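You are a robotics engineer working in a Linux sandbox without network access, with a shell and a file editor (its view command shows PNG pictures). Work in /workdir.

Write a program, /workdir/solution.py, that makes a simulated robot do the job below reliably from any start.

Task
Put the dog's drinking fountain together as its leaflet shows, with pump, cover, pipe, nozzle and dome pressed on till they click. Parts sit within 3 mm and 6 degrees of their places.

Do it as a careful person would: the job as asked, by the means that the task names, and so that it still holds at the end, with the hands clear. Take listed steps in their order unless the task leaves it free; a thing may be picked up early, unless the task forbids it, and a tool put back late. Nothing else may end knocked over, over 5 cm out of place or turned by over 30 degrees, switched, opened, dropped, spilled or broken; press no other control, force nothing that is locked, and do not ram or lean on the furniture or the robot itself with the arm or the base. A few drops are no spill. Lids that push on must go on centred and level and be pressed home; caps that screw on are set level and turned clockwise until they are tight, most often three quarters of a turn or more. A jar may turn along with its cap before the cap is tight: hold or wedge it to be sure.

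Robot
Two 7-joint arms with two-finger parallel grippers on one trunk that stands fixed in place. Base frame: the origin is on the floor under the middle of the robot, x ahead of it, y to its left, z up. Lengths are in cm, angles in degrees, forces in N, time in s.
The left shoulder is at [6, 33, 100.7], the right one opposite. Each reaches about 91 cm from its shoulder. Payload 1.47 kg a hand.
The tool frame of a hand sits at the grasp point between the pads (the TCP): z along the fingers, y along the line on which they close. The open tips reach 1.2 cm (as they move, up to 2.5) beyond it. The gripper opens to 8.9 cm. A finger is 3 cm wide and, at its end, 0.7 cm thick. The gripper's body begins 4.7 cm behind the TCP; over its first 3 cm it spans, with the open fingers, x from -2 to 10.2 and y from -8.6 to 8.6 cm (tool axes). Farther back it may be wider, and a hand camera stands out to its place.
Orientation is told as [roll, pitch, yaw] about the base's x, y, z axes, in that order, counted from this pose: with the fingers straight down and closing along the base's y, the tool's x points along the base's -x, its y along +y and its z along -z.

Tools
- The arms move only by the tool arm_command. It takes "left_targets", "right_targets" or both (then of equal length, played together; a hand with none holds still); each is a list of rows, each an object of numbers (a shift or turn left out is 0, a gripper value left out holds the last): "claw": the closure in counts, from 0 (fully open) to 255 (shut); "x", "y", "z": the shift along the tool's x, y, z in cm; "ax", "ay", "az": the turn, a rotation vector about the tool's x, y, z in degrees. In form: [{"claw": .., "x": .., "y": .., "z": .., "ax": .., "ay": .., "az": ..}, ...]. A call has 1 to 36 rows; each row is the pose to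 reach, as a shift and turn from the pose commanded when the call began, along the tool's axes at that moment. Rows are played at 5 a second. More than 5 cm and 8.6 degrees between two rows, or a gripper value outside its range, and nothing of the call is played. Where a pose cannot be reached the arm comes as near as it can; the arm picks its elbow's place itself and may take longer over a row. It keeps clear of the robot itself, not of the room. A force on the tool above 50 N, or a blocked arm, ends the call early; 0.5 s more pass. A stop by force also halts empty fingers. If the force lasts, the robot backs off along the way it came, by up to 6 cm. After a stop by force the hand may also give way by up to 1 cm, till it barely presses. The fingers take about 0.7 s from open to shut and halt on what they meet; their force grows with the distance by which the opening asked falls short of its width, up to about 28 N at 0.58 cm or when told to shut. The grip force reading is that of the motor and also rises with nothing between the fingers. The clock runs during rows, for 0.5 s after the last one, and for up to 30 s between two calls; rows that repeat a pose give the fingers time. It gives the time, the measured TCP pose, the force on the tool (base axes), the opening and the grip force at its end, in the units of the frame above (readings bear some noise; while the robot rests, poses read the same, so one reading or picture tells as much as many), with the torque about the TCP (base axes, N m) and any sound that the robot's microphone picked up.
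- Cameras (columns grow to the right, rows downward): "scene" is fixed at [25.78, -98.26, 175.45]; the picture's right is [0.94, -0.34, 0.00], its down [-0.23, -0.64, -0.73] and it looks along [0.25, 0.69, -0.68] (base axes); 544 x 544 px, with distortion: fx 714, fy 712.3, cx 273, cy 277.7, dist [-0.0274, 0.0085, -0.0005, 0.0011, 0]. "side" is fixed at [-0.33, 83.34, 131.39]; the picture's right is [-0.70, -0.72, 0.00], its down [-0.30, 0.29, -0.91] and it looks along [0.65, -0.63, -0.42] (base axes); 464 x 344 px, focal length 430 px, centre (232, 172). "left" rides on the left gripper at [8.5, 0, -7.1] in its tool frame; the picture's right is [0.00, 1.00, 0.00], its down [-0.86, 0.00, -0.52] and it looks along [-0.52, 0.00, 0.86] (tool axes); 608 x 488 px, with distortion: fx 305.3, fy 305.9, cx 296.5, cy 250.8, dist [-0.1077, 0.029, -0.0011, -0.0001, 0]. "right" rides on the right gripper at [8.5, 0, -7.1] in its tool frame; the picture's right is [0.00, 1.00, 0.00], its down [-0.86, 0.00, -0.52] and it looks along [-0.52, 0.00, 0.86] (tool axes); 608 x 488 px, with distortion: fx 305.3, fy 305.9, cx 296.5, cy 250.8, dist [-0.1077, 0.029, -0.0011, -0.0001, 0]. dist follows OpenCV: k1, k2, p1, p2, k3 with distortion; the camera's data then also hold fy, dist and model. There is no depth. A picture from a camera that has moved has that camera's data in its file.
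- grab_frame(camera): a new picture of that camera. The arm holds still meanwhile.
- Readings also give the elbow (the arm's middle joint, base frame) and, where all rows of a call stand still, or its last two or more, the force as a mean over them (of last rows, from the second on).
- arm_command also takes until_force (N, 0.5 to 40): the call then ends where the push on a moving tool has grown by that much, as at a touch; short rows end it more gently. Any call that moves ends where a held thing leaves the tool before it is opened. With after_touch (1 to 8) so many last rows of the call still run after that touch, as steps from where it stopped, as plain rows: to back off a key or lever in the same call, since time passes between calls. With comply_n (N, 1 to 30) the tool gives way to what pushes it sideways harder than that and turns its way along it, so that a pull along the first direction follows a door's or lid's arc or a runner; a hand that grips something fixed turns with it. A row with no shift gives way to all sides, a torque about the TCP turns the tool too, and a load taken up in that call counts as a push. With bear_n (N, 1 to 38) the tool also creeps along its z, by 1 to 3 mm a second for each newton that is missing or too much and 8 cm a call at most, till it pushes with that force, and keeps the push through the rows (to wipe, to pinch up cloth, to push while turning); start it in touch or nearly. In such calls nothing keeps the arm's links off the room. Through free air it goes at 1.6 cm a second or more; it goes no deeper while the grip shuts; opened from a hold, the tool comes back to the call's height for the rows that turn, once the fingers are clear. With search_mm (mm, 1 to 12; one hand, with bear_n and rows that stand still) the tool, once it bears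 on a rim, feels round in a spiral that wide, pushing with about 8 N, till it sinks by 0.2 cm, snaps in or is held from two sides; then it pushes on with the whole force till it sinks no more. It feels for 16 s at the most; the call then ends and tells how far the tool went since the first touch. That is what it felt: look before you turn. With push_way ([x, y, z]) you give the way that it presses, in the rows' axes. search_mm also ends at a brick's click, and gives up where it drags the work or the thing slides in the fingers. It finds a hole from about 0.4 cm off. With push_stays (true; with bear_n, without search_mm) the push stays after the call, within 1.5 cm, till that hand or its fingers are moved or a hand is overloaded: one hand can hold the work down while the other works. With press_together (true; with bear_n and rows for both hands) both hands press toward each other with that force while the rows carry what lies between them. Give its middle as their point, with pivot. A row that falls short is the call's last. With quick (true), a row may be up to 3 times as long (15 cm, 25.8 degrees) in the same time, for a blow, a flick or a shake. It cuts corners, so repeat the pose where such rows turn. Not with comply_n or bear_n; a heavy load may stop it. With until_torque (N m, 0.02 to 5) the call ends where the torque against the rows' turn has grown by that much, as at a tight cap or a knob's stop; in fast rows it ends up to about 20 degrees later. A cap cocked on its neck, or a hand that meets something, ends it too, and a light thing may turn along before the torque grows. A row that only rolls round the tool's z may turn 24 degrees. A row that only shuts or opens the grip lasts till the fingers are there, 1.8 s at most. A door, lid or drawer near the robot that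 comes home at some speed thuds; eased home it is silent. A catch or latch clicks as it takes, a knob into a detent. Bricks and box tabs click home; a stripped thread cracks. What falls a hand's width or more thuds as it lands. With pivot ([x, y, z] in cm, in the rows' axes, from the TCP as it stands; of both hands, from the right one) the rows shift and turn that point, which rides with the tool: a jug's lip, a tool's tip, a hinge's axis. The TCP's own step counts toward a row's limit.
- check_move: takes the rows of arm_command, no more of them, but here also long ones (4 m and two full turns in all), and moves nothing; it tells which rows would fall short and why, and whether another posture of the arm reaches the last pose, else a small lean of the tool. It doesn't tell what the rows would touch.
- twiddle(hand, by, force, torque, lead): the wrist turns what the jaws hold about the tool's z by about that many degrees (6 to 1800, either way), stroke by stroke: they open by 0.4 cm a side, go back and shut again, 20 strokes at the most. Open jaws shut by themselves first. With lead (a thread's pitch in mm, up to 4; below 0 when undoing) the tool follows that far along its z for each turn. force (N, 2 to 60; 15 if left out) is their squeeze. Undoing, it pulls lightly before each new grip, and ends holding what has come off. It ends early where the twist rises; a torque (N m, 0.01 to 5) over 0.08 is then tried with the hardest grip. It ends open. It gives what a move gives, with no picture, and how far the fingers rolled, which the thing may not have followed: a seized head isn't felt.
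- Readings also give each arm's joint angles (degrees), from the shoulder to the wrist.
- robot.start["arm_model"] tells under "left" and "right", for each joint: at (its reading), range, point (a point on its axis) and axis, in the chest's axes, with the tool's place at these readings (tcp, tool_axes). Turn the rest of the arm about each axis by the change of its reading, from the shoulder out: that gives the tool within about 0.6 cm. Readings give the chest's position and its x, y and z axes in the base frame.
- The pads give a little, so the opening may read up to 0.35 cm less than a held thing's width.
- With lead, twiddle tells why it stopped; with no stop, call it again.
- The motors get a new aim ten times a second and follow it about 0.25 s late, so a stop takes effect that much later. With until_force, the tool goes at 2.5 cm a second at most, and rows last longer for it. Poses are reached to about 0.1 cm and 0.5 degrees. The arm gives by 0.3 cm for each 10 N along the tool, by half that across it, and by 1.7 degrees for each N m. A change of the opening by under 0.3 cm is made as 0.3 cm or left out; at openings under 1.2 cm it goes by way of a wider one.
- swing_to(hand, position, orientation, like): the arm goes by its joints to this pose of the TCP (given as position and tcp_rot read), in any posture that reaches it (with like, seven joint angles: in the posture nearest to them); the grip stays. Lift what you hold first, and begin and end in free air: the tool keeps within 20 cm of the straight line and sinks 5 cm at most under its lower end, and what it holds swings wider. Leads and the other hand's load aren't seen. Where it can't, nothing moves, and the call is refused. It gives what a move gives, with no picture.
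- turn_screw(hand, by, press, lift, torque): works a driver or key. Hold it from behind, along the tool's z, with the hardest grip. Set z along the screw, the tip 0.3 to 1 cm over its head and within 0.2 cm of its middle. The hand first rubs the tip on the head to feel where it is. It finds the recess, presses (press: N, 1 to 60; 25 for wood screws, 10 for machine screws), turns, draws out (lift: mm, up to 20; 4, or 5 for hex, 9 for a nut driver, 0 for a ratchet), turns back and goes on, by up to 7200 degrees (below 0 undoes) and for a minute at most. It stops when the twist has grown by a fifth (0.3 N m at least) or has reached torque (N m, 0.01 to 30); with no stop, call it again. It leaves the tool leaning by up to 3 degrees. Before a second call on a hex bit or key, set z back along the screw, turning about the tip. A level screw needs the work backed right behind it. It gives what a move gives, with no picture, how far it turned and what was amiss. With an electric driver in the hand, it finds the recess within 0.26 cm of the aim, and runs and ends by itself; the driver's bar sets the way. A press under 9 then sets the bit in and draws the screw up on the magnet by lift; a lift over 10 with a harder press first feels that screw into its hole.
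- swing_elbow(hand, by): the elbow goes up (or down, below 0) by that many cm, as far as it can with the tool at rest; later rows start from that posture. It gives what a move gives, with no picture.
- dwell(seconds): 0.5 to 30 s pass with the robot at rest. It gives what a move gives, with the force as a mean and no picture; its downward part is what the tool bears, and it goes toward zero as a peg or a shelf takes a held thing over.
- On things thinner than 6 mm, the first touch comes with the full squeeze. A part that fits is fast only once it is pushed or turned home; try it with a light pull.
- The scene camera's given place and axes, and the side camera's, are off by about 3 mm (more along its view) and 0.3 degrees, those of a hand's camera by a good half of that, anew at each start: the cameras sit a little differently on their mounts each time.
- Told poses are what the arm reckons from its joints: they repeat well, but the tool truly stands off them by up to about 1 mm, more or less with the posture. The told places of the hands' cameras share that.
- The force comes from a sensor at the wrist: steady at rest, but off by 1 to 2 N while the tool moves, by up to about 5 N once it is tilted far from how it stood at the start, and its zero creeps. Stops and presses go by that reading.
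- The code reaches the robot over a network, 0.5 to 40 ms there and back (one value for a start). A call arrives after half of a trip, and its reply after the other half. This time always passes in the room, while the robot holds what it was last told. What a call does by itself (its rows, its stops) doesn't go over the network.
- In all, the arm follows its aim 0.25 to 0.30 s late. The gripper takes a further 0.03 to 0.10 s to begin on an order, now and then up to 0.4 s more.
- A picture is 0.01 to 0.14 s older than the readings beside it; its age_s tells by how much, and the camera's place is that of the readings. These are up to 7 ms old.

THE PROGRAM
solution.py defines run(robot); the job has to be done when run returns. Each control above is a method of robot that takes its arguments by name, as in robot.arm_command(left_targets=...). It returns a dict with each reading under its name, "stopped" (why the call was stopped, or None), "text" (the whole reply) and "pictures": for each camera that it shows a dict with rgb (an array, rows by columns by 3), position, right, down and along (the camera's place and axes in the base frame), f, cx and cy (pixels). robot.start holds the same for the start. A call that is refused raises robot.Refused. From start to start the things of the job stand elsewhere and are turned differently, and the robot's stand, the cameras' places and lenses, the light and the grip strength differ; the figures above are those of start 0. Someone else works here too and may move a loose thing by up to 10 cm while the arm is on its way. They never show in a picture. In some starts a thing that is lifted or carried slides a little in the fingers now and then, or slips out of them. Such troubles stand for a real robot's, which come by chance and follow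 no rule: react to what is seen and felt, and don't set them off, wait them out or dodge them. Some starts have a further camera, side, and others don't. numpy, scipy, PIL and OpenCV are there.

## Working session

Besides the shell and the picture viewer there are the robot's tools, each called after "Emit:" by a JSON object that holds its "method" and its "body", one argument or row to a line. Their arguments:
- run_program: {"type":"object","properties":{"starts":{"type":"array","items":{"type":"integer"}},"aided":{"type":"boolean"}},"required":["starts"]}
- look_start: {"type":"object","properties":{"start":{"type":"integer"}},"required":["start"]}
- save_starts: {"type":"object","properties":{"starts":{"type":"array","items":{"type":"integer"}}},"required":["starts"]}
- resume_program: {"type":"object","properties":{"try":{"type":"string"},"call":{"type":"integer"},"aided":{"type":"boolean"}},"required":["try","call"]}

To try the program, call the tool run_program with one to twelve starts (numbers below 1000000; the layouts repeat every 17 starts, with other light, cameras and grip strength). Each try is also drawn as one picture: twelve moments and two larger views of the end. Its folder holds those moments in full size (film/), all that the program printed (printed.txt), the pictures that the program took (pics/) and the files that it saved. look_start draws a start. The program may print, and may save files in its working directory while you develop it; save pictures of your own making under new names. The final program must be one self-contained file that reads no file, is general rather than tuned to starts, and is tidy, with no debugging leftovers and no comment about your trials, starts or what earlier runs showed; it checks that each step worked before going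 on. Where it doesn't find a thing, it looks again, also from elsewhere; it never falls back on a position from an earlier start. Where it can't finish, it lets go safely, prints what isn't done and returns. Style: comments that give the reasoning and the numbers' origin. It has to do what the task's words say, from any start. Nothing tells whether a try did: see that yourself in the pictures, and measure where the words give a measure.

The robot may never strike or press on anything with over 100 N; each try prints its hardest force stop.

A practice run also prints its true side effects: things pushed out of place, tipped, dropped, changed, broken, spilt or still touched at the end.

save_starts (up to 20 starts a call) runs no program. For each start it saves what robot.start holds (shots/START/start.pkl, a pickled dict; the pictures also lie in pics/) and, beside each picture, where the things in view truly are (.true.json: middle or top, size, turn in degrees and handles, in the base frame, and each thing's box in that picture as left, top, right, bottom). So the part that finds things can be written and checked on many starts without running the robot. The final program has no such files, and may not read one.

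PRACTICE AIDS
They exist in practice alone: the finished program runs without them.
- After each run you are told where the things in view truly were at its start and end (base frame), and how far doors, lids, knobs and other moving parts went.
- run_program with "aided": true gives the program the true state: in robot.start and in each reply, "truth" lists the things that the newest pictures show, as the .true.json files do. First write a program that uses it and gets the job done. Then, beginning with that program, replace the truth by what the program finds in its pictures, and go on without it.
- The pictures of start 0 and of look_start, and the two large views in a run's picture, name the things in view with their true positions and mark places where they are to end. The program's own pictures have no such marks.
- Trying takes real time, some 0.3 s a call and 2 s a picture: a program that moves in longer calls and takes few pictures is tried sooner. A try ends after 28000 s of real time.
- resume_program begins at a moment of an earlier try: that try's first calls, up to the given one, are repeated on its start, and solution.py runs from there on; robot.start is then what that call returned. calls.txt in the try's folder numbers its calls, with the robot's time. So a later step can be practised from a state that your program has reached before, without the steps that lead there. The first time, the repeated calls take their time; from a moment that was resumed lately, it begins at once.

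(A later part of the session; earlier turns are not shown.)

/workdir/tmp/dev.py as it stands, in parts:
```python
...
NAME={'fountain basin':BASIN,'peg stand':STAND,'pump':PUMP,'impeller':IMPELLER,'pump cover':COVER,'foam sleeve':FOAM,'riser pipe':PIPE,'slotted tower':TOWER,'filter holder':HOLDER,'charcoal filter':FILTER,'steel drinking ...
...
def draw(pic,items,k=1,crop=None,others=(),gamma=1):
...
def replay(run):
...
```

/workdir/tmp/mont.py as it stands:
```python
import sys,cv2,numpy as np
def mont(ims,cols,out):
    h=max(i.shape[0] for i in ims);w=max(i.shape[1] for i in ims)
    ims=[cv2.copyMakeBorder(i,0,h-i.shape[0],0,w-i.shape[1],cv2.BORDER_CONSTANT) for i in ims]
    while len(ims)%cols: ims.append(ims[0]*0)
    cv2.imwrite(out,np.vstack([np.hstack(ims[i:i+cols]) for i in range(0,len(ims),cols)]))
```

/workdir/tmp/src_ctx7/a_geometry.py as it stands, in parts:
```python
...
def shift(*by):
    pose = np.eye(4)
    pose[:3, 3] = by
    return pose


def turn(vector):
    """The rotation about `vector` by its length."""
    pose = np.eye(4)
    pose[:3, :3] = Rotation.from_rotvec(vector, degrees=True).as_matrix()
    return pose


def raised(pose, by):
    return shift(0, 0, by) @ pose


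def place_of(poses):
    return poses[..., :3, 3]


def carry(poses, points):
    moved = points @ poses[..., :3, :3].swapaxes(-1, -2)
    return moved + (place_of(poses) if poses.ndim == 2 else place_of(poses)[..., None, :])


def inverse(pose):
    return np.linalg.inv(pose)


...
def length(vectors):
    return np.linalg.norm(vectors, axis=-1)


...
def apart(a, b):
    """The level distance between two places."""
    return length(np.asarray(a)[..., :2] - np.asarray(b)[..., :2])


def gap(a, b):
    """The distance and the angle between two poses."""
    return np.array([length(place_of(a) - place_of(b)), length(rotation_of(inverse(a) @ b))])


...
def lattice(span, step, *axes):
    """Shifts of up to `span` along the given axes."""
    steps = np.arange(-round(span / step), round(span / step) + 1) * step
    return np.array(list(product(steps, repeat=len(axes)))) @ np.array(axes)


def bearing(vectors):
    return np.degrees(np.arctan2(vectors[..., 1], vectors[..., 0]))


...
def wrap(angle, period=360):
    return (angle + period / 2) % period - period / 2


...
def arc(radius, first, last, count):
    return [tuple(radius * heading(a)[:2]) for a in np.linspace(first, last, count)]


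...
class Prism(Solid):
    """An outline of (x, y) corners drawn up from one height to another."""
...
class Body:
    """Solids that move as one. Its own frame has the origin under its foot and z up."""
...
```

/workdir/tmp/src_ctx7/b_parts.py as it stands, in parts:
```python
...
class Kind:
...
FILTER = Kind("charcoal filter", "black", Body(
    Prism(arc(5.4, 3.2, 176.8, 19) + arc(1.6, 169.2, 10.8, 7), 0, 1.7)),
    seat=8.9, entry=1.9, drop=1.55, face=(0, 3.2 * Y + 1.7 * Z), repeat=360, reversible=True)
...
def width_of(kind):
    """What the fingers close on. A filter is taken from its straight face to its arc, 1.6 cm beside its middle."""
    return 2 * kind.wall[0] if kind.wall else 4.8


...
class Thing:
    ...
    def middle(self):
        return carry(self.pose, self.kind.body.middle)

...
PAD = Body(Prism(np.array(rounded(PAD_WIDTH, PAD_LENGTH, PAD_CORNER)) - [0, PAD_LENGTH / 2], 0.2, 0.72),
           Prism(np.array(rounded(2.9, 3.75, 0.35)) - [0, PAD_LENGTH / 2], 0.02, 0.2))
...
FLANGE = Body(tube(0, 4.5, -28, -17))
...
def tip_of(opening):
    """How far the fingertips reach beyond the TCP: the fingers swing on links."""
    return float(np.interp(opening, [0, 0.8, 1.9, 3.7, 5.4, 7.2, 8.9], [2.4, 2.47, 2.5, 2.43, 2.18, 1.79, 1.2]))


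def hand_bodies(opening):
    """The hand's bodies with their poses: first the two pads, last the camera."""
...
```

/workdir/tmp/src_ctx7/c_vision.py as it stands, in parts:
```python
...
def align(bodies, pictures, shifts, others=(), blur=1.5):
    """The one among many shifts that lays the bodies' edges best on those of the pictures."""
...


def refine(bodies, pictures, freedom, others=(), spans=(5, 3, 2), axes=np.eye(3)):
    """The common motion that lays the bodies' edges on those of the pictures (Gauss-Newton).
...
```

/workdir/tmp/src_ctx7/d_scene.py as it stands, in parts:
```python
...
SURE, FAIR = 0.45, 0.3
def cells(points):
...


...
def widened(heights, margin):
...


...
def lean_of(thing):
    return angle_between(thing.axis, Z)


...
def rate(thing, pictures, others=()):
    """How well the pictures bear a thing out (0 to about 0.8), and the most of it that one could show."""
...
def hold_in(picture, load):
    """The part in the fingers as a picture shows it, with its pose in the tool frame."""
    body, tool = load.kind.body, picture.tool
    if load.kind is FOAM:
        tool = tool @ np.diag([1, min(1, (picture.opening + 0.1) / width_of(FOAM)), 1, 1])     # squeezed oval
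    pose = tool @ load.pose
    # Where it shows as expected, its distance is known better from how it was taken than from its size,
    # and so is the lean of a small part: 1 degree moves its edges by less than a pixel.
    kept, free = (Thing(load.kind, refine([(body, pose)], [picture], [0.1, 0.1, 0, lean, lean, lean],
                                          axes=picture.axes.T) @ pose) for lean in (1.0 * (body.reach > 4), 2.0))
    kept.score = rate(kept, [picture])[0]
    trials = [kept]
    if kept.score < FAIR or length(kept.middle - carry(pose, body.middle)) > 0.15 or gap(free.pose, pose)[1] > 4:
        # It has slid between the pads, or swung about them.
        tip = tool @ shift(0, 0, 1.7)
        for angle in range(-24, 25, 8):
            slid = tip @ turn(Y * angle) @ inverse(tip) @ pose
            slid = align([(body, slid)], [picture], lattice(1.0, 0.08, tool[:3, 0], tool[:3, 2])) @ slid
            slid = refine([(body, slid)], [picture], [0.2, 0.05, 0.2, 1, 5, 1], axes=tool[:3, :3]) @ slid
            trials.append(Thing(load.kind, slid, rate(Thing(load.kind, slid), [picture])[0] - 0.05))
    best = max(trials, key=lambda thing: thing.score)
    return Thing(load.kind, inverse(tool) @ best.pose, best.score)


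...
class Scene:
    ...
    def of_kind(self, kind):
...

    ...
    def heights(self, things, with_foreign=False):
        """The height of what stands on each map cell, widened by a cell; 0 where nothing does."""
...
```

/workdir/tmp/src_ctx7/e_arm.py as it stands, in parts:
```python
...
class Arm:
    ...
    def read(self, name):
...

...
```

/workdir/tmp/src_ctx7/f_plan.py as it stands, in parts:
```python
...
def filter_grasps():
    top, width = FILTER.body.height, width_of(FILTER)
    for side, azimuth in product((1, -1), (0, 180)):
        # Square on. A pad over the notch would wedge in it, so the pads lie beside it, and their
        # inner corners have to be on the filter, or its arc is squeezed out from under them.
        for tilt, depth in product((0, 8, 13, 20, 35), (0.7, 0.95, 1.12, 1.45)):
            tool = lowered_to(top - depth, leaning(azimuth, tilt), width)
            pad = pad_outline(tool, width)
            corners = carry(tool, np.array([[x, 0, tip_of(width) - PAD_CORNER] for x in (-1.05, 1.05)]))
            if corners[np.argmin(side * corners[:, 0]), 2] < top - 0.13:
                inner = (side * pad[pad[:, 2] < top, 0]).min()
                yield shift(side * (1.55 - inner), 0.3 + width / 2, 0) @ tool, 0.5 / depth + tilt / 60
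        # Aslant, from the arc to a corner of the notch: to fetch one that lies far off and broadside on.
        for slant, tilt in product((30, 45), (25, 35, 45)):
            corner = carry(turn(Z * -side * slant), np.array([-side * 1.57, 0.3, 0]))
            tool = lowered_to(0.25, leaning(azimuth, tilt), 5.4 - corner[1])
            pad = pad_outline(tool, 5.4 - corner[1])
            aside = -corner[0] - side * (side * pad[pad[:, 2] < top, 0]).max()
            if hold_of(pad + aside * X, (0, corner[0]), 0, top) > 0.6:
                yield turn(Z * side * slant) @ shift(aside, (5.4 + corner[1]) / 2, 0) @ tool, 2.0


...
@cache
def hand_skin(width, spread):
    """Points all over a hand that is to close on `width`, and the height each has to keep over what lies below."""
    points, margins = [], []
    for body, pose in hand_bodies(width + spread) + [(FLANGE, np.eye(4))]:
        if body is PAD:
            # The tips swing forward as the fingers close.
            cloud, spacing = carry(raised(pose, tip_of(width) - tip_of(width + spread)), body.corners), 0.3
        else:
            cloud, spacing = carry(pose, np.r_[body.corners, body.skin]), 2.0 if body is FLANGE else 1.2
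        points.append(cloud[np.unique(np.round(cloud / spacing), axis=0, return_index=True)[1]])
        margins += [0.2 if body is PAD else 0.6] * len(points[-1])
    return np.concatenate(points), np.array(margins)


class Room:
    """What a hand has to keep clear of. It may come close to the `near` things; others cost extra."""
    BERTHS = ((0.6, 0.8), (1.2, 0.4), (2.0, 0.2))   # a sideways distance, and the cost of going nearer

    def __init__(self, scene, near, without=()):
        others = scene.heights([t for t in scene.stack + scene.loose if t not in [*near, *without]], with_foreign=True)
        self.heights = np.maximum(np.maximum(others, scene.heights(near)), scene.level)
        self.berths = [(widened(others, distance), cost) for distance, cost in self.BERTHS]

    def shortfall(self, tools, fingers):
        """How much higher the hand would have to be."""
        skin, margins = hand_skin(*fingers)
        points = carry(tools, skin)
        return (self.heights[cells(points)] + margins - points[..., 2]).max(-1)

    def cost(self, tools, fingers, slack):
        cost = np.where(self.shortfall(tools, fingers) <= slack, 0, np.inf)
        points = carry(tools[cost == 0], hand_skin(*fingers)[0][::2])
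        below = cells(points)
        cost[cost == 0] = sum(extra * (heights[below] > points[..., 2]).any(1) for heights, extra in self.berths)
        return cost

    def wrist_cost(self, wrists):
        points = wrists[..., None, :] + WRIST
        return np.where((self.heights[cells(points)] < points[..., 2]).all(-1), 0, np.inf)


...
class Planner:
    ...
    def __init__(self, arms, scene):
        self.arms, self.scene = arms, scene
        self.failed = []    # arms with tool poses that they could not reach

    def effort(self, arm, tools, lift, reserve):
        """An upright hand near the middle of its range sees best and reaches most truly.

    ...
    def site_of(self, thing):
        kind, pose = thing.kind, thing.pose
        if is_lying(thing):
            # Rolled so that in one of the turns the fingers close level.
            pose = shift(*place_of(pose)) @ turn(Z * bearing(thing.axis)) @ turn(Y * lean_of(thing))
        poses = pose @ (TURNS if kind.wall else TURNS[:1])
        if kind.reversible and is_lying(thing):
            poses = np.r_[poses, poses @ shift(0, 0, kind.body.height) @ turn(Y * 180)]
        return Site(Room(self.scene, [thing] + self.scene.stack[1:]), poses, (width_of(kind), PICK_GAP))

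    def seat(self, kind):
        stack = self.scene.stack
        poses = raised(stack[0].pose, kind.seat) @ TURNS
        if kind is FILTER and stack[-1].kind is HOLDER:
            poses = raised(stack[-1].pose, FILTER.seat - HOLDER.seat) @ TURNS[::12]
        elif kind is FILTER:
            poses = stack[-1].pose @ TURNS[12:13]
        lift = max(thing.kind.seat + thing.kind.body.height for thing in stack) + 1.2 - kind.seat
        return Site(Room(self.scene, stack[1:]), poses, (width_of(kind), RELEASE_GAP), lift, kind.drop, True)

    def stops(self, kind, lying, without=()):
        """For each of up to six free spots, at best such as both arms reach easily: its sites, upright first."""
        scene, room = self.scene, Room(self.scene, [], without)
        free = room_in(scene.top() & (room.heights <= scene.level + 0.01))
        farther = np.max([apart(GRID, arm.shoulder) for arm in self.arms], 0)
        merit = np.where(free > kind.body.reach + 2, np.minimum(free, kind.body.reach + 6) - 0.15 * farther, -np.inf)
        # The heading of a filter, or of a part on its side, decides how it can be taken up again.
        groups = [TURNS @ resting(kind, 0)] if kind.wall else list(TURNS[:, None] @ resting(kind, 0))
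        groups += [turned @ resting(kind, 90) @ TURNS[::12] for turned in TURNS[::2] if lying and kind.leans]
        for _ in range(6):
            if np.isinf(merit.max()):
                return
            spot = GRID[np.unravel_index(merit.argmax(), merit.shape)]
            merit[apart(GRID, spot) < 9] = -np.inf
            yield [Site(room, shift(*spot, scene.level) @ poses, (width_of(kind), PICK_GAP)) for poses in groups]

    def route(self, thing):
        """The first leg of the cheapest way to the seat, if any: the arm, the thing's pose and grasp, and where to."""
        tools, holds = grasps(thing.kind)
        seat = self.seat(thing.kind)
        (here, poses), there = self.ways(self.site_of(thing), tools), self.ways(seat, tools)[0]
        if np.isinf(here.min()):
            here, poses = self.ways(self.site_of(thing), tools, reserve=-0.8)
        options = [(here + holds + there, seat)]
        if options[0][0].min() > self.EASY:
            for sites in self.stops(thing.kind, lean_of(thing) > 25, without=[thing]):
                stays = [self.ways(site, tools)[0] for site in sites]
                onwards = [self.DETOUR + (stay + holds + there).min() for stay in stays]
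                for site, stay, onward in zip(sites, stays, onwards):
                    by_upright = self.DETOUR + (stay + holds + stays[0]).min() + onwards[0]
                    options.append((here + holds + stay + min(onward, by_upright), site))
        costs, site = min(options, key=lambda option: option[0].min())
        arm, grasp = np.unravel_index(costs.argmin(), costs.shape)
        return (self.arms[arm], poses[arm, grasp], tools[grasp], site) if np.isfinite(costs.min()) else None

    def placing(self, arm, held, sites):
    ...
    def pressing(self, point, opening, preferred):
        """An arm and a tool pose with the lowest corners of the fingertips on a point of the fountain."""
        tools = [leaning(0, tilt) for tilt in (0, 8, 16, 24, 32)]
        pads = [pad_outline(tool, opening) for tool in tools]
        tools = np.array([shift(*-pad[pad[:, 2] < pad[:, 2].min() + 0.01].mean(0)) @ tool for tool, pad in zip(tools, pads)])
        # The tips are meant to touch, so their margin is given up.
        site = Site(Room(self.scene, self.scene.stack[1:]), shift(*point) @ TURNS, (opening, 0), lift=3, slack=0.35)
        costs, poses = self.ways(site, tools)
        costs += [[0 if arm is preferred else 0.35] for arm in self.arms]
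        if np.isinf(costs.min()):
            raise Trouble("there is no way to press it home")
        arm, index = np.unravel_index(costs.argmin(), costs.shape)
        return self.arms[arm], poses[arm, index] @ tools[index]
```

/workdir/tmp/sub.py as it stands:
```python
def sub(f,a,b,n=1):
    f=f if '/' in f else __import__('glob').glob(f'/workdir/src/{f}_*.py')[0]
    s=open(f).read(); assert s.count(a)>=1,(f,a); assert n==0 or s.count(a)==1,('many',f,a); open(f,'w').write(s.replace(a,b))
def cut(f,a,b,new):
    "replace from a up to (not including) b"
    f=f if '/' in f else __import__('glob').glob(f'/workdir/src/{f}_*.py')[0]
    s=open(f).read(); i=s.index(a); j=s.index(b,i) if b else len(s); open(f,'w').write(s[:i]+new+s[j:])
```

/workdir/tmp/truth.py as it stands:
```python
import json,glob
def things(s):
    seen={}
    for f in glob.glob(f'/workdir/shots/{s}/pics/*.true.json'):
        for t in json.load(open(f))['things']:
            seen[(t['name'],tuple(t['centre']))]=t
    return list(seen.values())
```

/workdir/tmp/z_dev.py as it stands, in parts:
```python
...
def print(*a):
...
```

View /workdir/tmp/o.png

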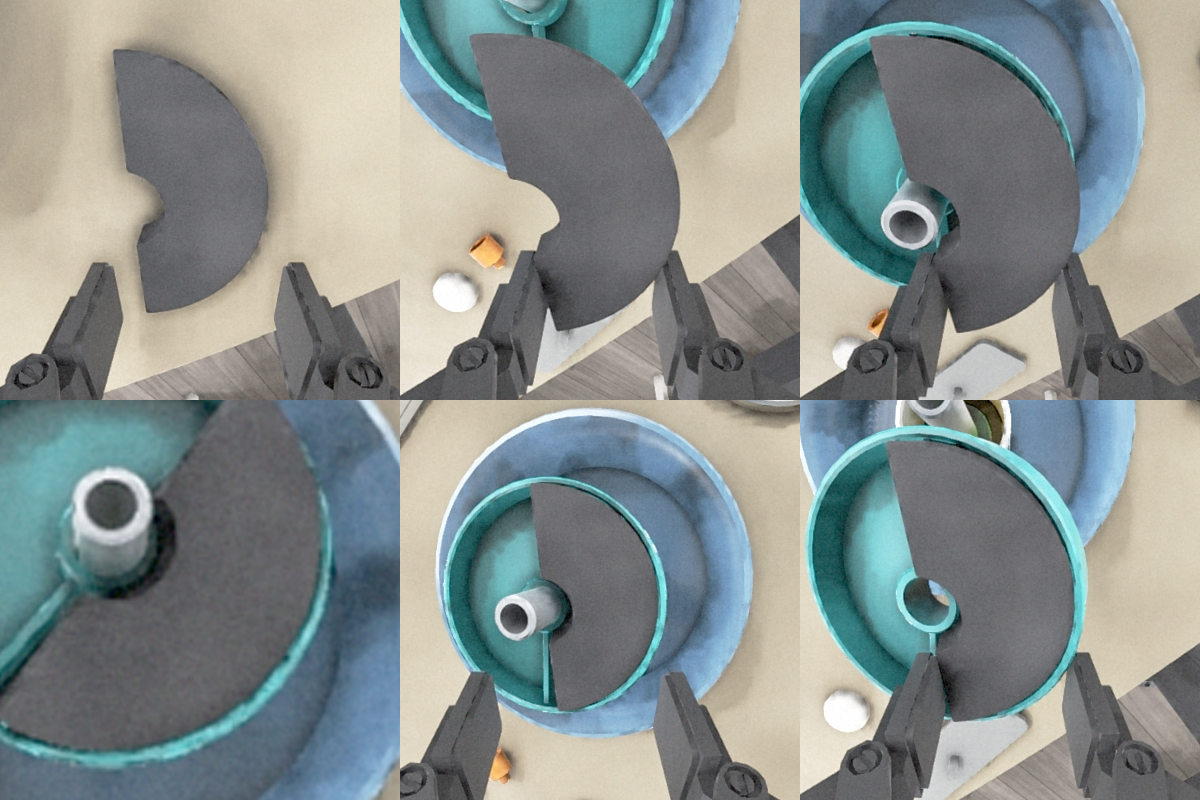

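```bash
cd /workdir && c(){ cut -c1-150; }; echo 34; grep -E "steel plate" runs/022_start34/log.txt | c; grep -B4 -A2 "50 N\|above 50\|stopped=[^N]" runs/022_start34/log.txt | c; echo 37;  grep -B3 -A2 "stopped=[^N]" runs/022_start37/log.txt | c; echo 40; sed -n '/ROUTE nozzle/,$p' runs/022_start40/log.txt | grep -E "ROUTE|confirm noz|The" | c; echo 41; grep -E -B3 "^The (filter|charc|nozz)" runs/022_start41/log.txt | c; grep "search nozzle" runs/022_start4[01]/log.txt | c
```

```text
34
  search steel plate: 0.64 [ 75.6  -16.11  75.2 ] lean0 e[-0.2   0.09 -0.  ] a0.0 cpu4
  confirm steel plate False 0.00 [ 75.6  -16.11  75.23] lean0 e[-4.4  -7.61  0.03] a0.0
  search steel plate: none
The charcoal filter: the steel plate is no longer where it was.
  search steel plate: 0.75 [79.86 -8.46 75.23] lean0 e[-0.14  0.04  0.03] a0.0
  confirm steel plate False 0.00 [79.86 -8.46 75.23] lean0 e[-0.14  0.04  0.03] a0.0
  search steel plate: none
The charcoal filter: the steel plate is no longer where it was.
  search steel plate: 0.80 [79.82 -8.42 75.23] lean0 e[-0.18  0.08  0.03] a0.0
ROUTE steel plate right [79.39 -8.54 78.39] tilt33 az15 -> seat cpu2
  confirm steel plate True 0.76 [79.85 -8.44 75.23] lean0 e[-0.15  0.06  0.03] a0.0
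  confirm steel plate True 0.69 [79.85 -8.46 75.23] lean0 e[-0.15  0.04  0.03] a0.0
     nudge d[-0.01 -0.01 -0.02] r0.4 F[-1.2  0.7 12.6] c[-0.24  0.12 -1.35]
     nudge d[ 0.02  0.   -0.03] r0.2 F[-2.9  1.1 17.6] c[-0.32  0.16 -1.8 ]
     nudge d[ 0.    0.   -0.04] r0.5 F[-2.8  0.9 21.1] c[-0.46  0.2  -2.25]
     nudge d[ 0.02  0.03 -0.05] r0.5 F[-2.8  0.7 25.7] c[-0.58  0.24 -2.7 ]
  !! t131 left heard=snap stopped=stopped in row 10 (left hand): the arm was blocked (hand on something outside); the commanded pose is now the measur
     nudge d[-0.02  0.07 -0.12] r0.9 F[-0.7  0.2  1. ] c[-0.58  0.24 -2.7 ] 38
  FEEL 0.14 clicks=1 t132
--
   lower free=True off[-0.05 -0.05 -0.  ] q[  7.  26. -10. 115.  10.  29. -10.]
 pic13 left t143 [62.83 34.9  80.1 ] tilt10 az-1 w3.71
  confirm impeller True 0.77 [63.28 34.94 75.28] lean0 e[-0.02  0.04 -0.02] a0.0
   lower free=True off[ 0.02  0.03 -0.06] q[  7.  29.  -9. 115.  10.  27. -10.]
  !! t146 left heard=None stopped=stopped in row 1 (left hand): the force on the tool passed its limit at 50 N (the readings are from after the stop);
   grip 0.0 -> 2.03 27.8N F[0.2 0.2 2.8]
 pic14 left t150 [72.66 13.02 86.09] tilt10 az-15 w2.03
--
     nudge d[ 0.03  0.   -0.05] r0.6 F[-0.5  0.  15.8] c[-0.25  0.09 -1.8 ]
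     nudge d[ 0.   -0.03 -0.1 ] r0.4 F[-0.7  0.5 20.4] c[-0.35  0.11 -2.25]
     nudge d[ 0.03  0.02 -0.11] r0.4 F[-0.5  0.2 23.4] c[-0.42  0.16 -2.7 ]
     nudge d[ 0.02 -0.01 -0.11] r0.7 F[-0.5  0.5 27.8] c[-0.51  0.17 -3.16]
  !! t312 left heard=snap stopped=stopped in row 10 (left hand): the arm was blocked; the commanded pose is now the measured one [76.88 12.6  90.51] t
     nudge d[ 0.29  0.54 -0.25] r1.5 F[-1.7 -1.   2.9] c[-0.51  0.17 -3.16] 38
  FEEL 0.02 clicks=3 t313
37
     nudge d[ 0.03  0.   -0.02] r0.4 F[-1.7  0.7 14.9] c[-0.19  0.12 -1.35]
     nudge d[-0.02  0.02 -0.04] r0.6 F[-1.2  0.8 18.6] c[-0.3   0.17 -1.8 ]
     nudge d[ 0.    0.13 -0.12] r0.4 F[-1.6  0.8 22.2] c[-0.37  0.21 -2.25]
  !! t690 left heard=snap stopped=stopped in row 1 (left hand): the force on the tool passed its limit at 50 N (the readings are from after the stop);
     nudge d[-0.01  0.07 -0.46] r0.3 F[-0.8  0.2  0.5] c[-0.45  0.16 -2.7 ]
  FEEL 0.06 clicks=4 t691
40
ROUTE nozzle left [81.56 13.78 77.57] tilt25 az39 -> [ 49.61 -25.7   75.33] cpu3
  confirm nozzle True 0.69 [81.38 12.91 75.6 ] lean79 e[-1.12 -0.59  0.3 ] a169.0
The nozzle: it has to be taken in another way.
ROUTE nozzle left [80.78 12.57 77.15] tilt29 az30 -> seat cpu4
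  confirm nozzle True 0.87 [82.38 13.54 75.33] lean90 e[-0.12  0.04  0.03] a0.3
The nozzle: it has to be taken in another way.
ROUTE nozzle left [81.58 13.73 77.57] tilt25 az39 -> [ 49.61 -25.7   75.33] cpu3
  confirm nozzle True 0.74 [82.38 13.5  75.33] lean90 e[-0.12 -0.    0.03] a0.1
  confirm nozzle True 0.72 [82.41 13.5  75.32] lean90 e[-0.09  0.    0.02] a0.2
ROUTE nozzle right [ 51.14 -26.58  76.97] tilt40 az-30 -> seat cpu5
  confirm nozzle True 0.86 [ 51.17 -25.89  75.32] lean90 e[-0.03  0.01  0.02] a89.9
  confirm nozzle True 0.87 [ 51.16 -25.91  75.33] lean90 e[-0.04 -0.01  0.03] a89.7
The check: nozzle[-0.1 -0.1  0.1]/4 clicks 4
ROUTE dome left [73.44 26.75 76.55] tilt0 az-0 -> seat
The check: nozzle[-0. -0.  0.]/0 dome[ 0.  -0.   0.1]/0 clicks 5
The fountain is put together.
41
ROUTE filter holder left [72.62 49.26 77.8 ] tilt0 az20 -> seat
 pic32 left t365 [72.54 49.29 87.12] tilt0 az20 w8.8
  confirm filter holder True 0.71 [72.66 49.36 75.43] lean0 e[-0.04  0.06 -0.07] a0.0 y-0.4
The filter holder: it has to be taken in another way.
--
   lower free=True off[0.07 0.02 0.01] q[ 130.  -64. -119.   84.  -50.   69. -103.]
   grip 0.0 -> 4.76 27.2N F[-0.1 -0.4  0. ]
  !! cannot reach right [64.24  6.13 85.82] tilt8 az15
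The charcoal filter: there is no way to put it down as it is held.
--
     nudge d[-0.01  0.   -0.01] r0.2 F[-0.3 -0.5  5.9] c[-0.05  0.01 -0.46]
     nudge d[-0.01  0.    0.  ] r0.2 F[ 0.7 -0.7  0.2] c[-0.01  0.   -0.01]
  FEEL -0.00 clicks=3 t648
The nozzle: there is no way to bring it to its place.
runs/022_start40/log.txt:  search nozzle: 0.66 [82.37 13.6  75.3 ] lean90 e[-0.13  0.1  -0.  ] a1.0 cpu3
runs/022_start41/log.txt:  search nozzle: none cpu3
runs/022_start41/log.txt:  search nozzle: 0.58 [47.35 42.27 75.6 ] lean180 e[-1.25 -0.03 -0.2 ] a113.0
runs/022_start41/log.txt:  search nozzle: none
runs/022_start41/log.txt:  search nozzle: 0.76 [48.47 42.27 75.7 ] lean69 e[-0.13 -0.03 -0.1 ] a136.5
```

```bash
cd /workdir && cat > tmp/ed.py <<'EOF'
from sub import *
cut('f','@cache\ndef hand_skin','class Room:','''@cache
def hand_skin(width, spread):
    """Points all over a hand that is to close on `width`, and the height each has to keep over what lies below.

    The pads are there twice, opened and all but closed; the third array marks the latter.
    """
    pieces = [(*piece, spread, False) for piece in hand_bodies(width + spread) + [(FLANGE, np.eye(4))]]
    pieces += [(*pad, 0.3, True) for pad in hand_bodies(width + 0.3)[:2] if spread]
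    rows = []
    for body, pose, wider, closed in pieces:
        if body is PAD:
            # The tips swing forward as the fingers close.
            cloud, spacing = carry(raised(pose, tip_of(width) - tip_of(width + wider)), body.corners), 0.3
        else:
            cloud, spacing = carry(pose, np.r_[body.corners, body.skin]), 2.0 if body is FLANGE else 1.2
        thinned = cloud[np.unique(np.round(cloud / spacing), axis=0, return_index=True)[1]]
        rows += [(point, 0.2 if body is PAD else 0.6, int(closed)) for point in thinned]
    return tuple(np.array(column) for column in zip(*rows))


''')
cut('f','class Room:','    def cost(','''class Room:
    """What a hand has to keep clear of. It may come close to the fountain's parts; other things cost extra.

    The part that is to be `taken` is only in the way while the fingers are open.
    """
    BERTHS = ((0.6, 0.8), (1.2, 0.4), (2.0, 0.2))   # a sideways distance, and the cost of going nearer

    def __init__(self, scene, taken=(), without=()):
        others = scene.heights([t for t in scene.stack[:1] + scene.loose if t not in [*taken, *without]], with_foreign=True)
        around = np.maximum(np.maximum(others, scene.heights(scene.stack[1:])), scene.level)
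        self.heights = np.maximum(around, scene.heights(taken))
        self.layers = np.dstack([self.heights, around])
        self.berths = [(widened(others, distance), cost) for distance, cost in self.BERTHS]

    def shortfall(self, tools, fingers):
        """How much higher the hand would have to be."""
        skin, margins, closed = hand_skin(*fingers)
        points = carry(tools, skin)
        return (self.layers[(*cells(points), closed)] + margins - points[..., 2]).max(-1)

''')
sub('f','Room(self.scene, [thing] + self.scene.stack[1:])','Room(self.scene, [thing])')
sub('f','Room(self.scene, stack[1:])','Room(self.scene)')
sub('f','Room(self.scene, [], without)','Room(self.scene, without=without)')
sub('f','Room(self.scene, self.scene.stack[1:])','Room(self.scene)')
sub('f','''        self.failed = []    # arms with tool poses that they could not reach
''','''        self.failed = []    # arms with tool poses that they could not reach
        self.grasp = None   # the one chosen last
        self.spoilt = []    # those with which the present step has gone wrong
''')
sub('f','''        seat = self.seat(thing.kind)
        (here''','''        holds = holds + sum(0.6 * (np.abs(tools - grasp).max((1, 2)) < 0.3) for grasp in self.spoilt)
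        seat = self.seat(thing.kind)
        (here''')
sub('f','''        return (self.arms[arm], poses[arm, grasp], tools[grasp], site) if np.isfinite(costs.min()) else None
''','''        return (self.arms[arm], poses[arm, grasp], tools[grasp], site) if np.isfinite(costs.min()) else None
''')
sub('f','''        self.grasp = None   # the one chosen last
        self.spoilt = []    # those with which the present step has gone wrong
''','''        self.tried = []     # the grasps that have been tried on the present part; another is preferred
''')
sub('f','for grasp in self.spoilt)','for grasp in self.tried)')
# hold
cut('d','    if kept.score < FAIR or length','    best = max(trials, key=lambda thing: thing.score)\n    return Thing(load.kind, inverse','''    creeps = load.kind is FILTER
    if creeps or kept.score < FAIR or length(kept.middle - carry(pose, body.middle)) > 0.15 or gap(free.pose, pose)[1] > 4:
        # It has slid between the pads, or swung about them. A filter also turns, as its arc creeps out of them.
        tip = tool @ shift(0, 0, 1.7)
        for swing in [Y * angle for angle in range(-24, 25, 8)] + [Z * angle for angle in range(-12, 13, 4) if creeps]:
            slid = tip @ turn(swing) @ inverse(tip) @ pose
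            slid = align([(body, slid)], [picture], lattice(1.0, 0.08, tool[:3, 0], tool[:3, 2])) @ slid
            freedom = [0.2, 0.2, 0.2, 1, 5, 4] if creeps else [0.2, 0.05, 0.2, 1, 5, 1]
            slid = refine([(body, slid)], [picture], freedom, axes=tool[:3, :3]) @ slid
            trials.append(Thing(load.kind, slid, rate(Thing(load.kind, slid), [picture])[0] - 0.05))
''')
EOF
(cd tmp; python3 ed.py); cat > tmp/t44.py <<'EOF'
from dev import *
import time
def err(th,T):
    t=min([t for t in T if NAME.get(t['name']) is th.kind],key=lambda t:length(np.array(t['centre'])-th.middle))
    return (th.middle-t['centre']).round(2), round(lean_of(th),1), t['tilt'], round(wrap(bearing(th.pose[:3,0])-t['yaw'],180),1)
for run in sys.argv[1:]:
    get=replay(run)
    for n,d in enumerate(get.L,1):
        if d['load'] and d['load'][0][0]=='charcoal filter':
            p,sc,load,T=get(n); t0=time.time(); h=hold_in(p,load)
            print(run[4:],n,d['w'],round(h.score,2),*err(Thing(FILTER,p.tool@h.pose),T),round(time.time()-t0,1))
EOF
python3 tmp/t44.py 022_start36 021_start5 022_start42 022_start41 021_start26
```

```text
start36 41 4.84 0.61 [-0.18  0.12 -0.16] 0.3 0 0.1 0.4
start36 44 4.52 0.61 [-0.09  0.1  -0.2 ] 0.8 0 -0.2 0.4
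start36 45 4.52 0.49 [-0.35  0.31 -0.21] 0.7 1 -5.0 0.4
start36 56 5.04 0.51 [-0.27 -0.03  0.38] 14.6 9 -2.7 0.4
start36 57 4.96 0.32 [-0.83  0.52 -0.65] 26.0 36 -9.0 0.4
start36 58 4.88 0.33 [-0.63  0.32 -0.16] 1.6 11 -5.6 0.4
start5 38 4.88 0.56 [-0.02 -0.01 -0.21] 0.6 0 -0.1 0.4
start5 39 4.88 0.78 [-0.05 -0.02 -0.17] 0.5 0 -0.1 0.4
start5 44 4.85 0.55 [-0.03 -0.05 -0.21] 1.8 1 0.2 0.4
start5 45 4.85 0.62 [-0.03 -0.03 -0.17] 0.3 1 0.4 0.4
start5 48 4.81 0.52 [-0.14 -0.05 -0.12] 0.7 0 0.1 0.4
start5 49 4.81 0.52 [-0.16 -0.08 -0.06] 1.0 2 0.5 0.4
start42 39 4.77 0.48 [-0.1  -0.02 -0.09] 0.5 0 -0.2 0.4
start42 40 4.77 0.54 [-0.13  0.02 -0.1 ] 0.8 1 -0.2 0.4
start42 43 4.77 0.49 [0.03 0.05 0.01] 0.4 0 -0.6 0.4
start42 44 4.77 0.53 [0.02 0.   0.06] 0.3 1 1.4 0.4
start41 41 4.76 0.77 [-0.15  0.02 -0.12] 1.3 1 0.2 0.4
start41 46 4.88 0.63 [-0.21  0.14 -0.03] 1.0 0 0.3 0.4
start41 49 4.84 0.51 [-0.16  0.06 -0.24] 0.8 0 -0.1 0.4
start41 50 4.84 0.49 [-0.06  0.03 -0.22] 0.2 1 0.1 0.4
start41 53 4.72 0.63 [ 0.07  0.18 -0.33] 0.2 0 -0.6 0.4
start41 54 4.72 0.59 [ 0.05  0.16 -0.39] 0.1 1 -0.5 0.4
start26 38 4.85 0.59 [ 0.23 -0.19 -0.19] 0.6 0 -0.1 0.4
start26 39 4.85 0.55 [ 0.16 -0.15 -0.15] 0.3 1 -0.5 0.4
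start26 42 4.85 0.65 [-0.24  0.23 -0.15] 0.5 0 -0.2 0.4
start26 45 4.85 0.62 [-0.08  0.01 -0.26] 0.1 0 -0.4 0.4
start26 46 4.85 0.61 [-0.1  -0.01 -0.12] 1.2 1 -0.5 0.4
```

```bash
cd /workdir && cat > tmp/ed.py <<'EOF'
from sub import *
cut('d','    creeps = load.kind is FILTER','    best = max(trials, key=lambda thing: thing.score)\n    return Thing(load.kind, inverse','''    if kept.score < FAIR or length(kept.middle - carry(pose, body.middle)) > 0.15 or gap(free.pose, pose)[1] > 4:
        # It has slid between the pads, or swung about them.
        tip = tool @ shift(0, 0, 1.7)
        for angle in range(-24, 25, 8):
            slid = tip @ turn(Y * angle) @ inverse(tip) @ pose
            slid = align([(body, slid)], [picture], lattice(1.0, 0.08, tool[:3, 0], tool[:3, 2])) @ slid
            slid = refine([(body, slid)], [picture], [0.2, 0.05, 0.2, 1, 5, 1], axes=tool[:3, :3]) @ slid
            trials.append(Thing(load.kind, slid, rate(Thing(load.kind, slid), [picture])[0] - 0.05))
''')
sub('d','''    pose = tool @ load.pose
    # Where it''','''    pose = tool @ load.pose
    if load.kind is FILTER:
        # Its arc can creep out from under the pad, which turns it in its own plane.
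        crept = [align([(body, turned)], [picture], lattice(0.8, 0.08, *pose[:3, :2].T)) @ turned
                 for turned in (pose @ turn(Z * angle) for angle in np.arange(-12, 13, 1.5))]
        pose = max(crept, key=lambda each: rate(Thing(FILTER, each), [picture])[0])
    # Where it''')
EOF
(cd tmp; python3 ed.py); python3 tmp/t44.py 022_start36 021_start5 022_start42 022_start41 021_start26
```

```text
start36 41 4.84 0.55 [0.07 0.02 0.02] 1.2 0 1.5 0.3
start36 44 4.52 0.4 [ 0.17 -0.03  0.02] 1.8 0 3.3 0.2
start36 45 4.52 0.49 [0.   0.08 0.03] 0.8 1 -1.6 0.2
start36 56 5.04 0.52 [ 0.13 -0.02 -0.  ] 1.0 9 -0.1 0.2
start36 57 4.96 0.27 [-0.71  0.35 -0.99] 0.4 36 -3.0 0.4
start36 58 4.88 0.37 [-0.82  0.38 -0.26] 0.5 11 -7.9 0.2
start5 38 4.88 0.46 [-0.04  0.04  0.01] 2.1 0 -1.7 0.3
start5 39 4.88 0.78 [-0.05 -0.02 -0.17] 0.5 0 -0.1 0.4
start5 44 4.85 0.44 [-0.06  0.    0.03] 2.7 1 -1.7 0.3
start5 45 4.85 0.62 [-0.03 -0.03 -0.14] 0.3 1 0.4 0.3
start5 48 4.81 0.39 [-0.14 -0.12  0.05] 0.7 0 2.5 0.4
start5 49 4.81 0.49 [-0.13 -0.15  0.07] 0.9 2 2.0 0.4
start42 39 4.77 0.45 [-0.13  0.02  0.06] 1.7 0 -1.5 0.4
start42 40 4.77 0.52 [-0.14  0.05  0.05] 0.5 1 -1.6 0.4
start42 43 4.77 0.49 [0.03 0.05 0.01] 0.4 0 -0.6 0.4
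start42 44 4.77 0.54 [0.02 0.01 0.02] 0.3 1 1.2 0.3
start41 41 4.76 0.75 [-0.14  0.02 -0.09] 1.6 1 0.2 0.3
start41 46 4.88 0.64 [-0.23  0.17 -0.06] 0.7 0 0.3 0.4
start41 49 4.84 0.51 [-0.16  0.1  -0.15] 1.0 0 -1.3 0.4
start41 50 4.84 0.47 [-0.04  0.05 -0.19] 0.6 1 0.0 0.4
start41 53 4.72 0.51 [-0.5  -0.11 -0.02] 1.0 0 4.5 0.4
start41 54 4.72 0.59 [ 0.05  0.16 -0.39] 0.1 1 -0.5 0.4
start26 38 4.85 0.52 [ 0.1   0.15 -0.  ] 1.5 0 -3.2 0.4
start26 39 4.85 0.55 [ 0.16 -0.15 -0.15] 0.3 1 -0.5 0.4
start26 42 4.85 0.65 [-0.16  0.15 -0.02] 1.2 0 0.2 0.4
start26 45 4.85 0.48 [-0.15 -0.02  0.01] 1.5 0 1.7 0.3
start26 46 4.85 0.6 [-0.12 -0.04  0.03] 0.4 1 0.8 0.4
```

```bash
cd /workdir && cat > tmp/t45.py <<'EOF'
from dev import *
ims=[]
for run,n in (('021_start26',38),('022_start41',53)):
    get=replay(run); p,sc,load,T=get(n)
    pose=p.tool@load.pose
    m=refine([(FILTER.body,pose)],[p],[.2,.2,.3,1,1,1])@pose
    print(place_of(m)-place_of(pose))
    c=carry(m,np.array([0,3,1.7]))
    ims.append(draw(p,[(FILTER.body,m)],k=3,gamma=.55,crop=(c,420)))
cv2.imwrite('tmp/o.png',np.hstack(ims)[:, :1680])
EOF
python3 tmp/t45.py
```

```text
[ 0.14  0.05 -0.17]
[-0.    0.12 -0.19]
```

View /workdir/tmp/o.png

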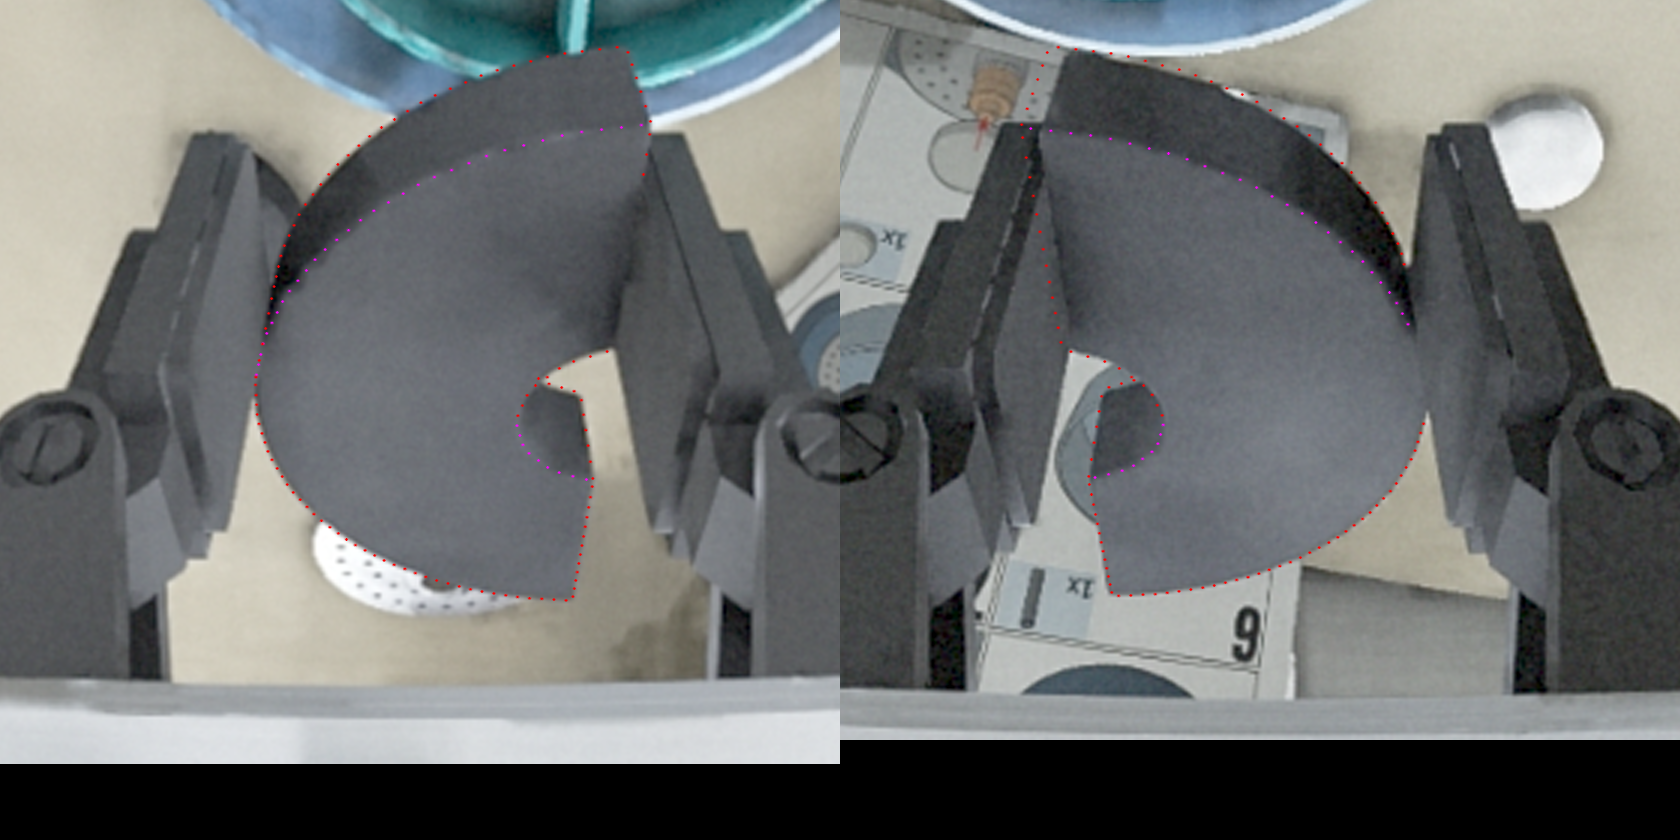

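```bash
cd /workdir && cat > tmp/t46.py <<'EOF'
from dev import *
data=[]
for run in sorted(glob.glob('runs/02[12]_start*')):
    run=os.path.basename(run); get=replay(run)
    for n,d in enumerate(get.L,1):
        if not d['load'] and 6.1<d['w']<6.5:
            p,sc,load,T=get(n)
            th=[t for t in sc.of_kind(FILTER) if apart(t.middle,place_of(p.tool))<5 and t.middle[2]<75.2]
            if th:
                th=th[0]; P=th.pose.copy(); P[2,3]=74.0; P=align([(FILTER.body,P)],[p],lattice(.5,.06,X,Y))@P
                data.append((p,P))
print(len(data))
def make(R,r,y,h,n=19):
    a=np.degrees(np.arcsin(y/R)); b=np.degrees(np.arcsin(y/r))
    return Kind('f','black',Body(Prism(arc(R,a,180-a,n)+arc(r,180-b,b,9),0,h)))
def score(*a):
    k=make(*a); s=[]
    for p,P in data:
        Q=refine([(k.body,P)],[p],[.3,.3,0,0,0,3])@P; s.append(rate(Thing(k,Q),[p])[0])
    return np.mean(s)
x=[5.4,1.6,.3,1.7]; best=score(*x); print(best)
for step in (.04,.02):
  for it in range(3):
    for i in range(4):
        for sg in (-1,1):
            while True:
                y=list(x); y[i]+=sg*step; s=score(*y)
                if s>best+.001: x,best=y,s
                else: break
  print(np.round(x,2),best)
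print([round(score(*x,n),3) for n in (9,11,13,15,17,25,37)])
EOF
python3 tmp/t46.py
```

```text
37
0.5907019320852113
[5.36 1.56 0.3  1.62] 0.653023964548172
[5.36 1.56 0.28 1.62] 0.6555220794470369
[np.float64(0.588), np.float64(0.63), np.float64(0.644), np.float64(0.65), np.float64(0.653), np.float64(0.657), np.float64(0.658)]
```

```bash
cd /workdir && cat > tmp/ed.py <<'EOF'
from sub import *
sub('b','Prism(arc(5.4, 3.2, 176.8, 19) + arc(1.6, 169.2, 10.8, 7), 0, 1.7)),','Prism(arc(5.36, 3, 177, 25) + arc(1.57, 169.7, 10.3, 9), 0, 1.63)),')
sub('f','top, width = FILTER.body.height, width_of(FILTER)','top, width = 1.7, width_of(FILTER)      # its full height, with the rounded edge')
EOF
(cd tmp; python3 ed.py); python3 tmp/t44.py 022_start36 021_start5 022_start42 022_start41 021_start26 022_start49 022_start35
```

```text
start36 41 4.84 0.64 [-0.03  0.03 -0.01] 0.5 0 -0.0 0.3
start36 44 4.52 0.52 [-0.03  0.1  -0.01] 0.9 0 -1.4 0.2
start36 45 4.52 0.53 [ 0.04 -0.03 -0.03] 0.9 1 0.2 0.3
start36 56 5.04 0.59 [ 0.19 -0.11 -0.02] 1.1 9 1.9 0.2
start36 57 4.96 0.27 [-0.52  0.34 -0.42] 25.8 36 -1.6 0.4
start36 58 4.88 0.31 [-1.06  0.47 -0.27] 0.6 11 -9.3 0.3
start5 38 4.88 0.54 [-0.01  0.01 -0.01] 1.1 0 -1.1 0.2
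start5 39 4.88 0.74 [-0.02 -0.02 -0.21] 1.2 0 0.3 0.2
start5 44 4.85 0.51 [-0.02 -0.02  0.01] 1.8 1 -0.9 0.2
start5 45 4.85 0.56 [-0.05 -0.05 -0.2 ] 1.5 1 -0.2 0.2
start5 48 4.81 0.46 [-0.1  -0.1   0.04] 0.5 0 0.9 0.3
start5 49 4.81 0.58 [-0.13 -0.09  0.04] 0.8 2 0.7 0.2
start42 39 4.77 0.52 [-0.06 -0.01  0.03] 0.6 0 -0.3 0.3
start42 40 4.77 0.57 [-0.1   0.01  0.04] 0.1 1 -0.4 0.3
start42 43 4.77 0.54 [ 0.02  0.06 -0.02] 0.7 0 -0.2 0.3
start42 44 4.77 0.57 [0.04 0.03 0.02] 0.9 1 0.4 0.3
start41 41 4.76 0.79 [-0.12  0.02 -0.13] 0.2 1 0.6 0.3
start41 46 4.88 0.67 [-0.23  0.17 -0.09] 0.4 0 0.5 0.3
start41 49 4.84 0.55 [-0.14  0.08 -0.16] 0.7 0 -0.3 0.3
start41 50 4.84 0.5 [-0.04  0.04 -0.22] 0.3 1 0.3 0.3
start41 53 4.72 0.6 [-0.32 -0.   -0.07] 0.5 0 1.9 0.3
start41 54 4.72 0.5 [ 0.16  0.27 -0.44] 0.6 1 -2.1 0.3
start26 38 4.85 0.6 [ 0.14  0.01 -0.05] 0.7 0 -1.0 0.3
start26 39 4.85 0.53 [ 0.19 -0.19 -0.21] 1.6 1 -0.7 0.3
start26 42 4.85 0.72 [-0.19  0.18 -0.08] 0.4 0 -0.1 0.3
start26 45 4.85 0.59 [-0.12 -0.01 -0.02] 1.0 0 0.9 0.2
start26 46 4.85 0.66 [-0.1  -0.02  0.  ] 0.6 1 -0.3 0.3
start49 38 4.83 0.59 [ 0.03  0.07 -0.03] 0.6 0 0.6 0.4
start49 39 4.83 0.5 [ 0.24 -0.18 -0.3 ] 1.1 1 -1.9 0.4
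start49 42 4.86 0.72 [-0.   -0.05  0.05] 0.6 0 -0.5 0.3
start49 45 4.83 0.59 [0.03 0.01 0.04] 0.5 0 0.4 0.3
start49 46 4.83 0.61 [ 0.02 -0.04 -0.01] 0.2 1 -0.6 0.3
start35 38 4.81 0.76 [ 0.09 -0.04 -0.04] 0.5 0 0.1 0.3
start35 41 4.83 0.7 [0.06 0.11 0.03] 0.4 0 -0.9 0.3
start35 44 4.64 0.66 [-0.11  0.03  0.05] 0.9 0 -0.0 0.3
start35 45 4.64 0.63 [-0.11  0.03 -0.  ] 1.6 2 0.3 0.2
start35 48 4.77 0.5 [-0.07 -0.12 -0.02] 0.8 0 -1.2 0.3
start35 49 4.77 0.62 [-0.08 -0.   -0.01] 0.4 1 -0.0 0.3
```

```bash
cd /workdir && cat > tmp/ed.py <<'EOF'
from sub import *
cut('d','        crept = [align(','    # Where it shows as expected','''        crept = []
        for angle in range(-12, 13, 3):
            turned = pose @ turn(Z * angle)
            turned = align([(body, turned)], [picture], lattice(0.8, 0.08, *pose[:3, :2].T)) @ turned
            crept.append(refine([(body, turned)], [picture], [0.3, 0.3, 0, 0, 0, 5], axes=pose[:3, :3]) @ turned)
        pose = max(crept, key=lambda each: rate(Thing(FILTER, each), [picture])[0])
''')
EOF
(cd tmp; python3 ed.py); python3 - <<'EOF'
s=open('tmp/t44.py').read()
s=s.replace("p,sc,load,T=get(n); t0=time.time(); h=hold_in(p,load)","p,sc,load,T=get(n); t0=time.time(); h=hold_in(p,h if last==n-1 else load); last=n")
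s=s.replace("    get=replay(run)\n","    get=replay(run); last=0\n")
s=s.replace("print(run[4:],n,d['w'],round(h.score,2),*err(Thing(FILTER,p.tool@h.pose),T),round(time.time()-t0,1))","e=err(Thing(FILTER,p.tool@h.pose),T); E.append([h.score,length(e[0][:2]),abs(e[0][2]),abs(e[3])]); (E[-1][1]>.18 or E[-1][2]>.12 or E[-1][3]>1.4) and print(run[4:],n,d['w'],round(h.score,2),*e)")
s=s.replace("for run in sys","E=[]\nfor run in sys")+"print(len(E),np.median(E,0),np.percentile(E,90,0))\n"
open('tmp/t44.py','w').write(s)
EOF
python3 tmp/t44.py $(cd runs; ls -d 02[12]_*)
```

```text
start26 42 4.85 0.72 [-0.18  0.17 -0.07] 0.4 0 -0.1
start5 49 4.81 0.52 [-0.28 -0.08  0.07] 1.2 2 4.3
start34 38 4.83 0.68 [-0.02  0.02  0.08] 0.8 0 1.8
start34 46 4.87 0.67 [-0.2   0.02  0.02] 1.2 1 0.0
start34 52 4.79 0.66 [-0.14  0.13  0.04] 0.5 1 -0.1
start36 44 4.52 0.5 [-0.03  0.1   0.  ] 0.9 0 -1.6
start36 45 4.52 0.56 [-0.13  0.17 -0.03] 1.5 1 -1.6
start36 56 5.04 0.6 [ 0.18 -0.11 -0.04] 0.9 9 1.9
start36 57 4.96 0.33 [-0.68  0.31 -1.02] 1.8 36 -3.7
start36 58 4.88 0.34 [-1.71  0.73 -0.3 ] 24.2 11 -18.3
start38 39 4.84 0.43 [ 0.18 -0.11  0.11] 1.2 3 -0.5
start38 40 4.8 0.35 [-0.54 -0.09  0.09] 1.5 2 -1.3
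start41 41 4.76 0.79 [-0.12  0.02 -0.14] 0.1 1 0.6
start41 46 4.88 0.66 [-0.23  0.18 -0.1 ] 0.4 0 0.5
start41 53 4.72 0.6 [-0.32 -0.   -0.07] 0.4 0 1.9
start41 54 4.72 0.6 [-0.22  0.09 -0.13] 1.3 1 -0.6
start50 42 4.84 0.64 [0.09 0.16 0.06] 0.7 0 -0.0
66 [0.6  0.11 0.04 0.5 ] [0.68 0.24 0.11 1.6 ]
```

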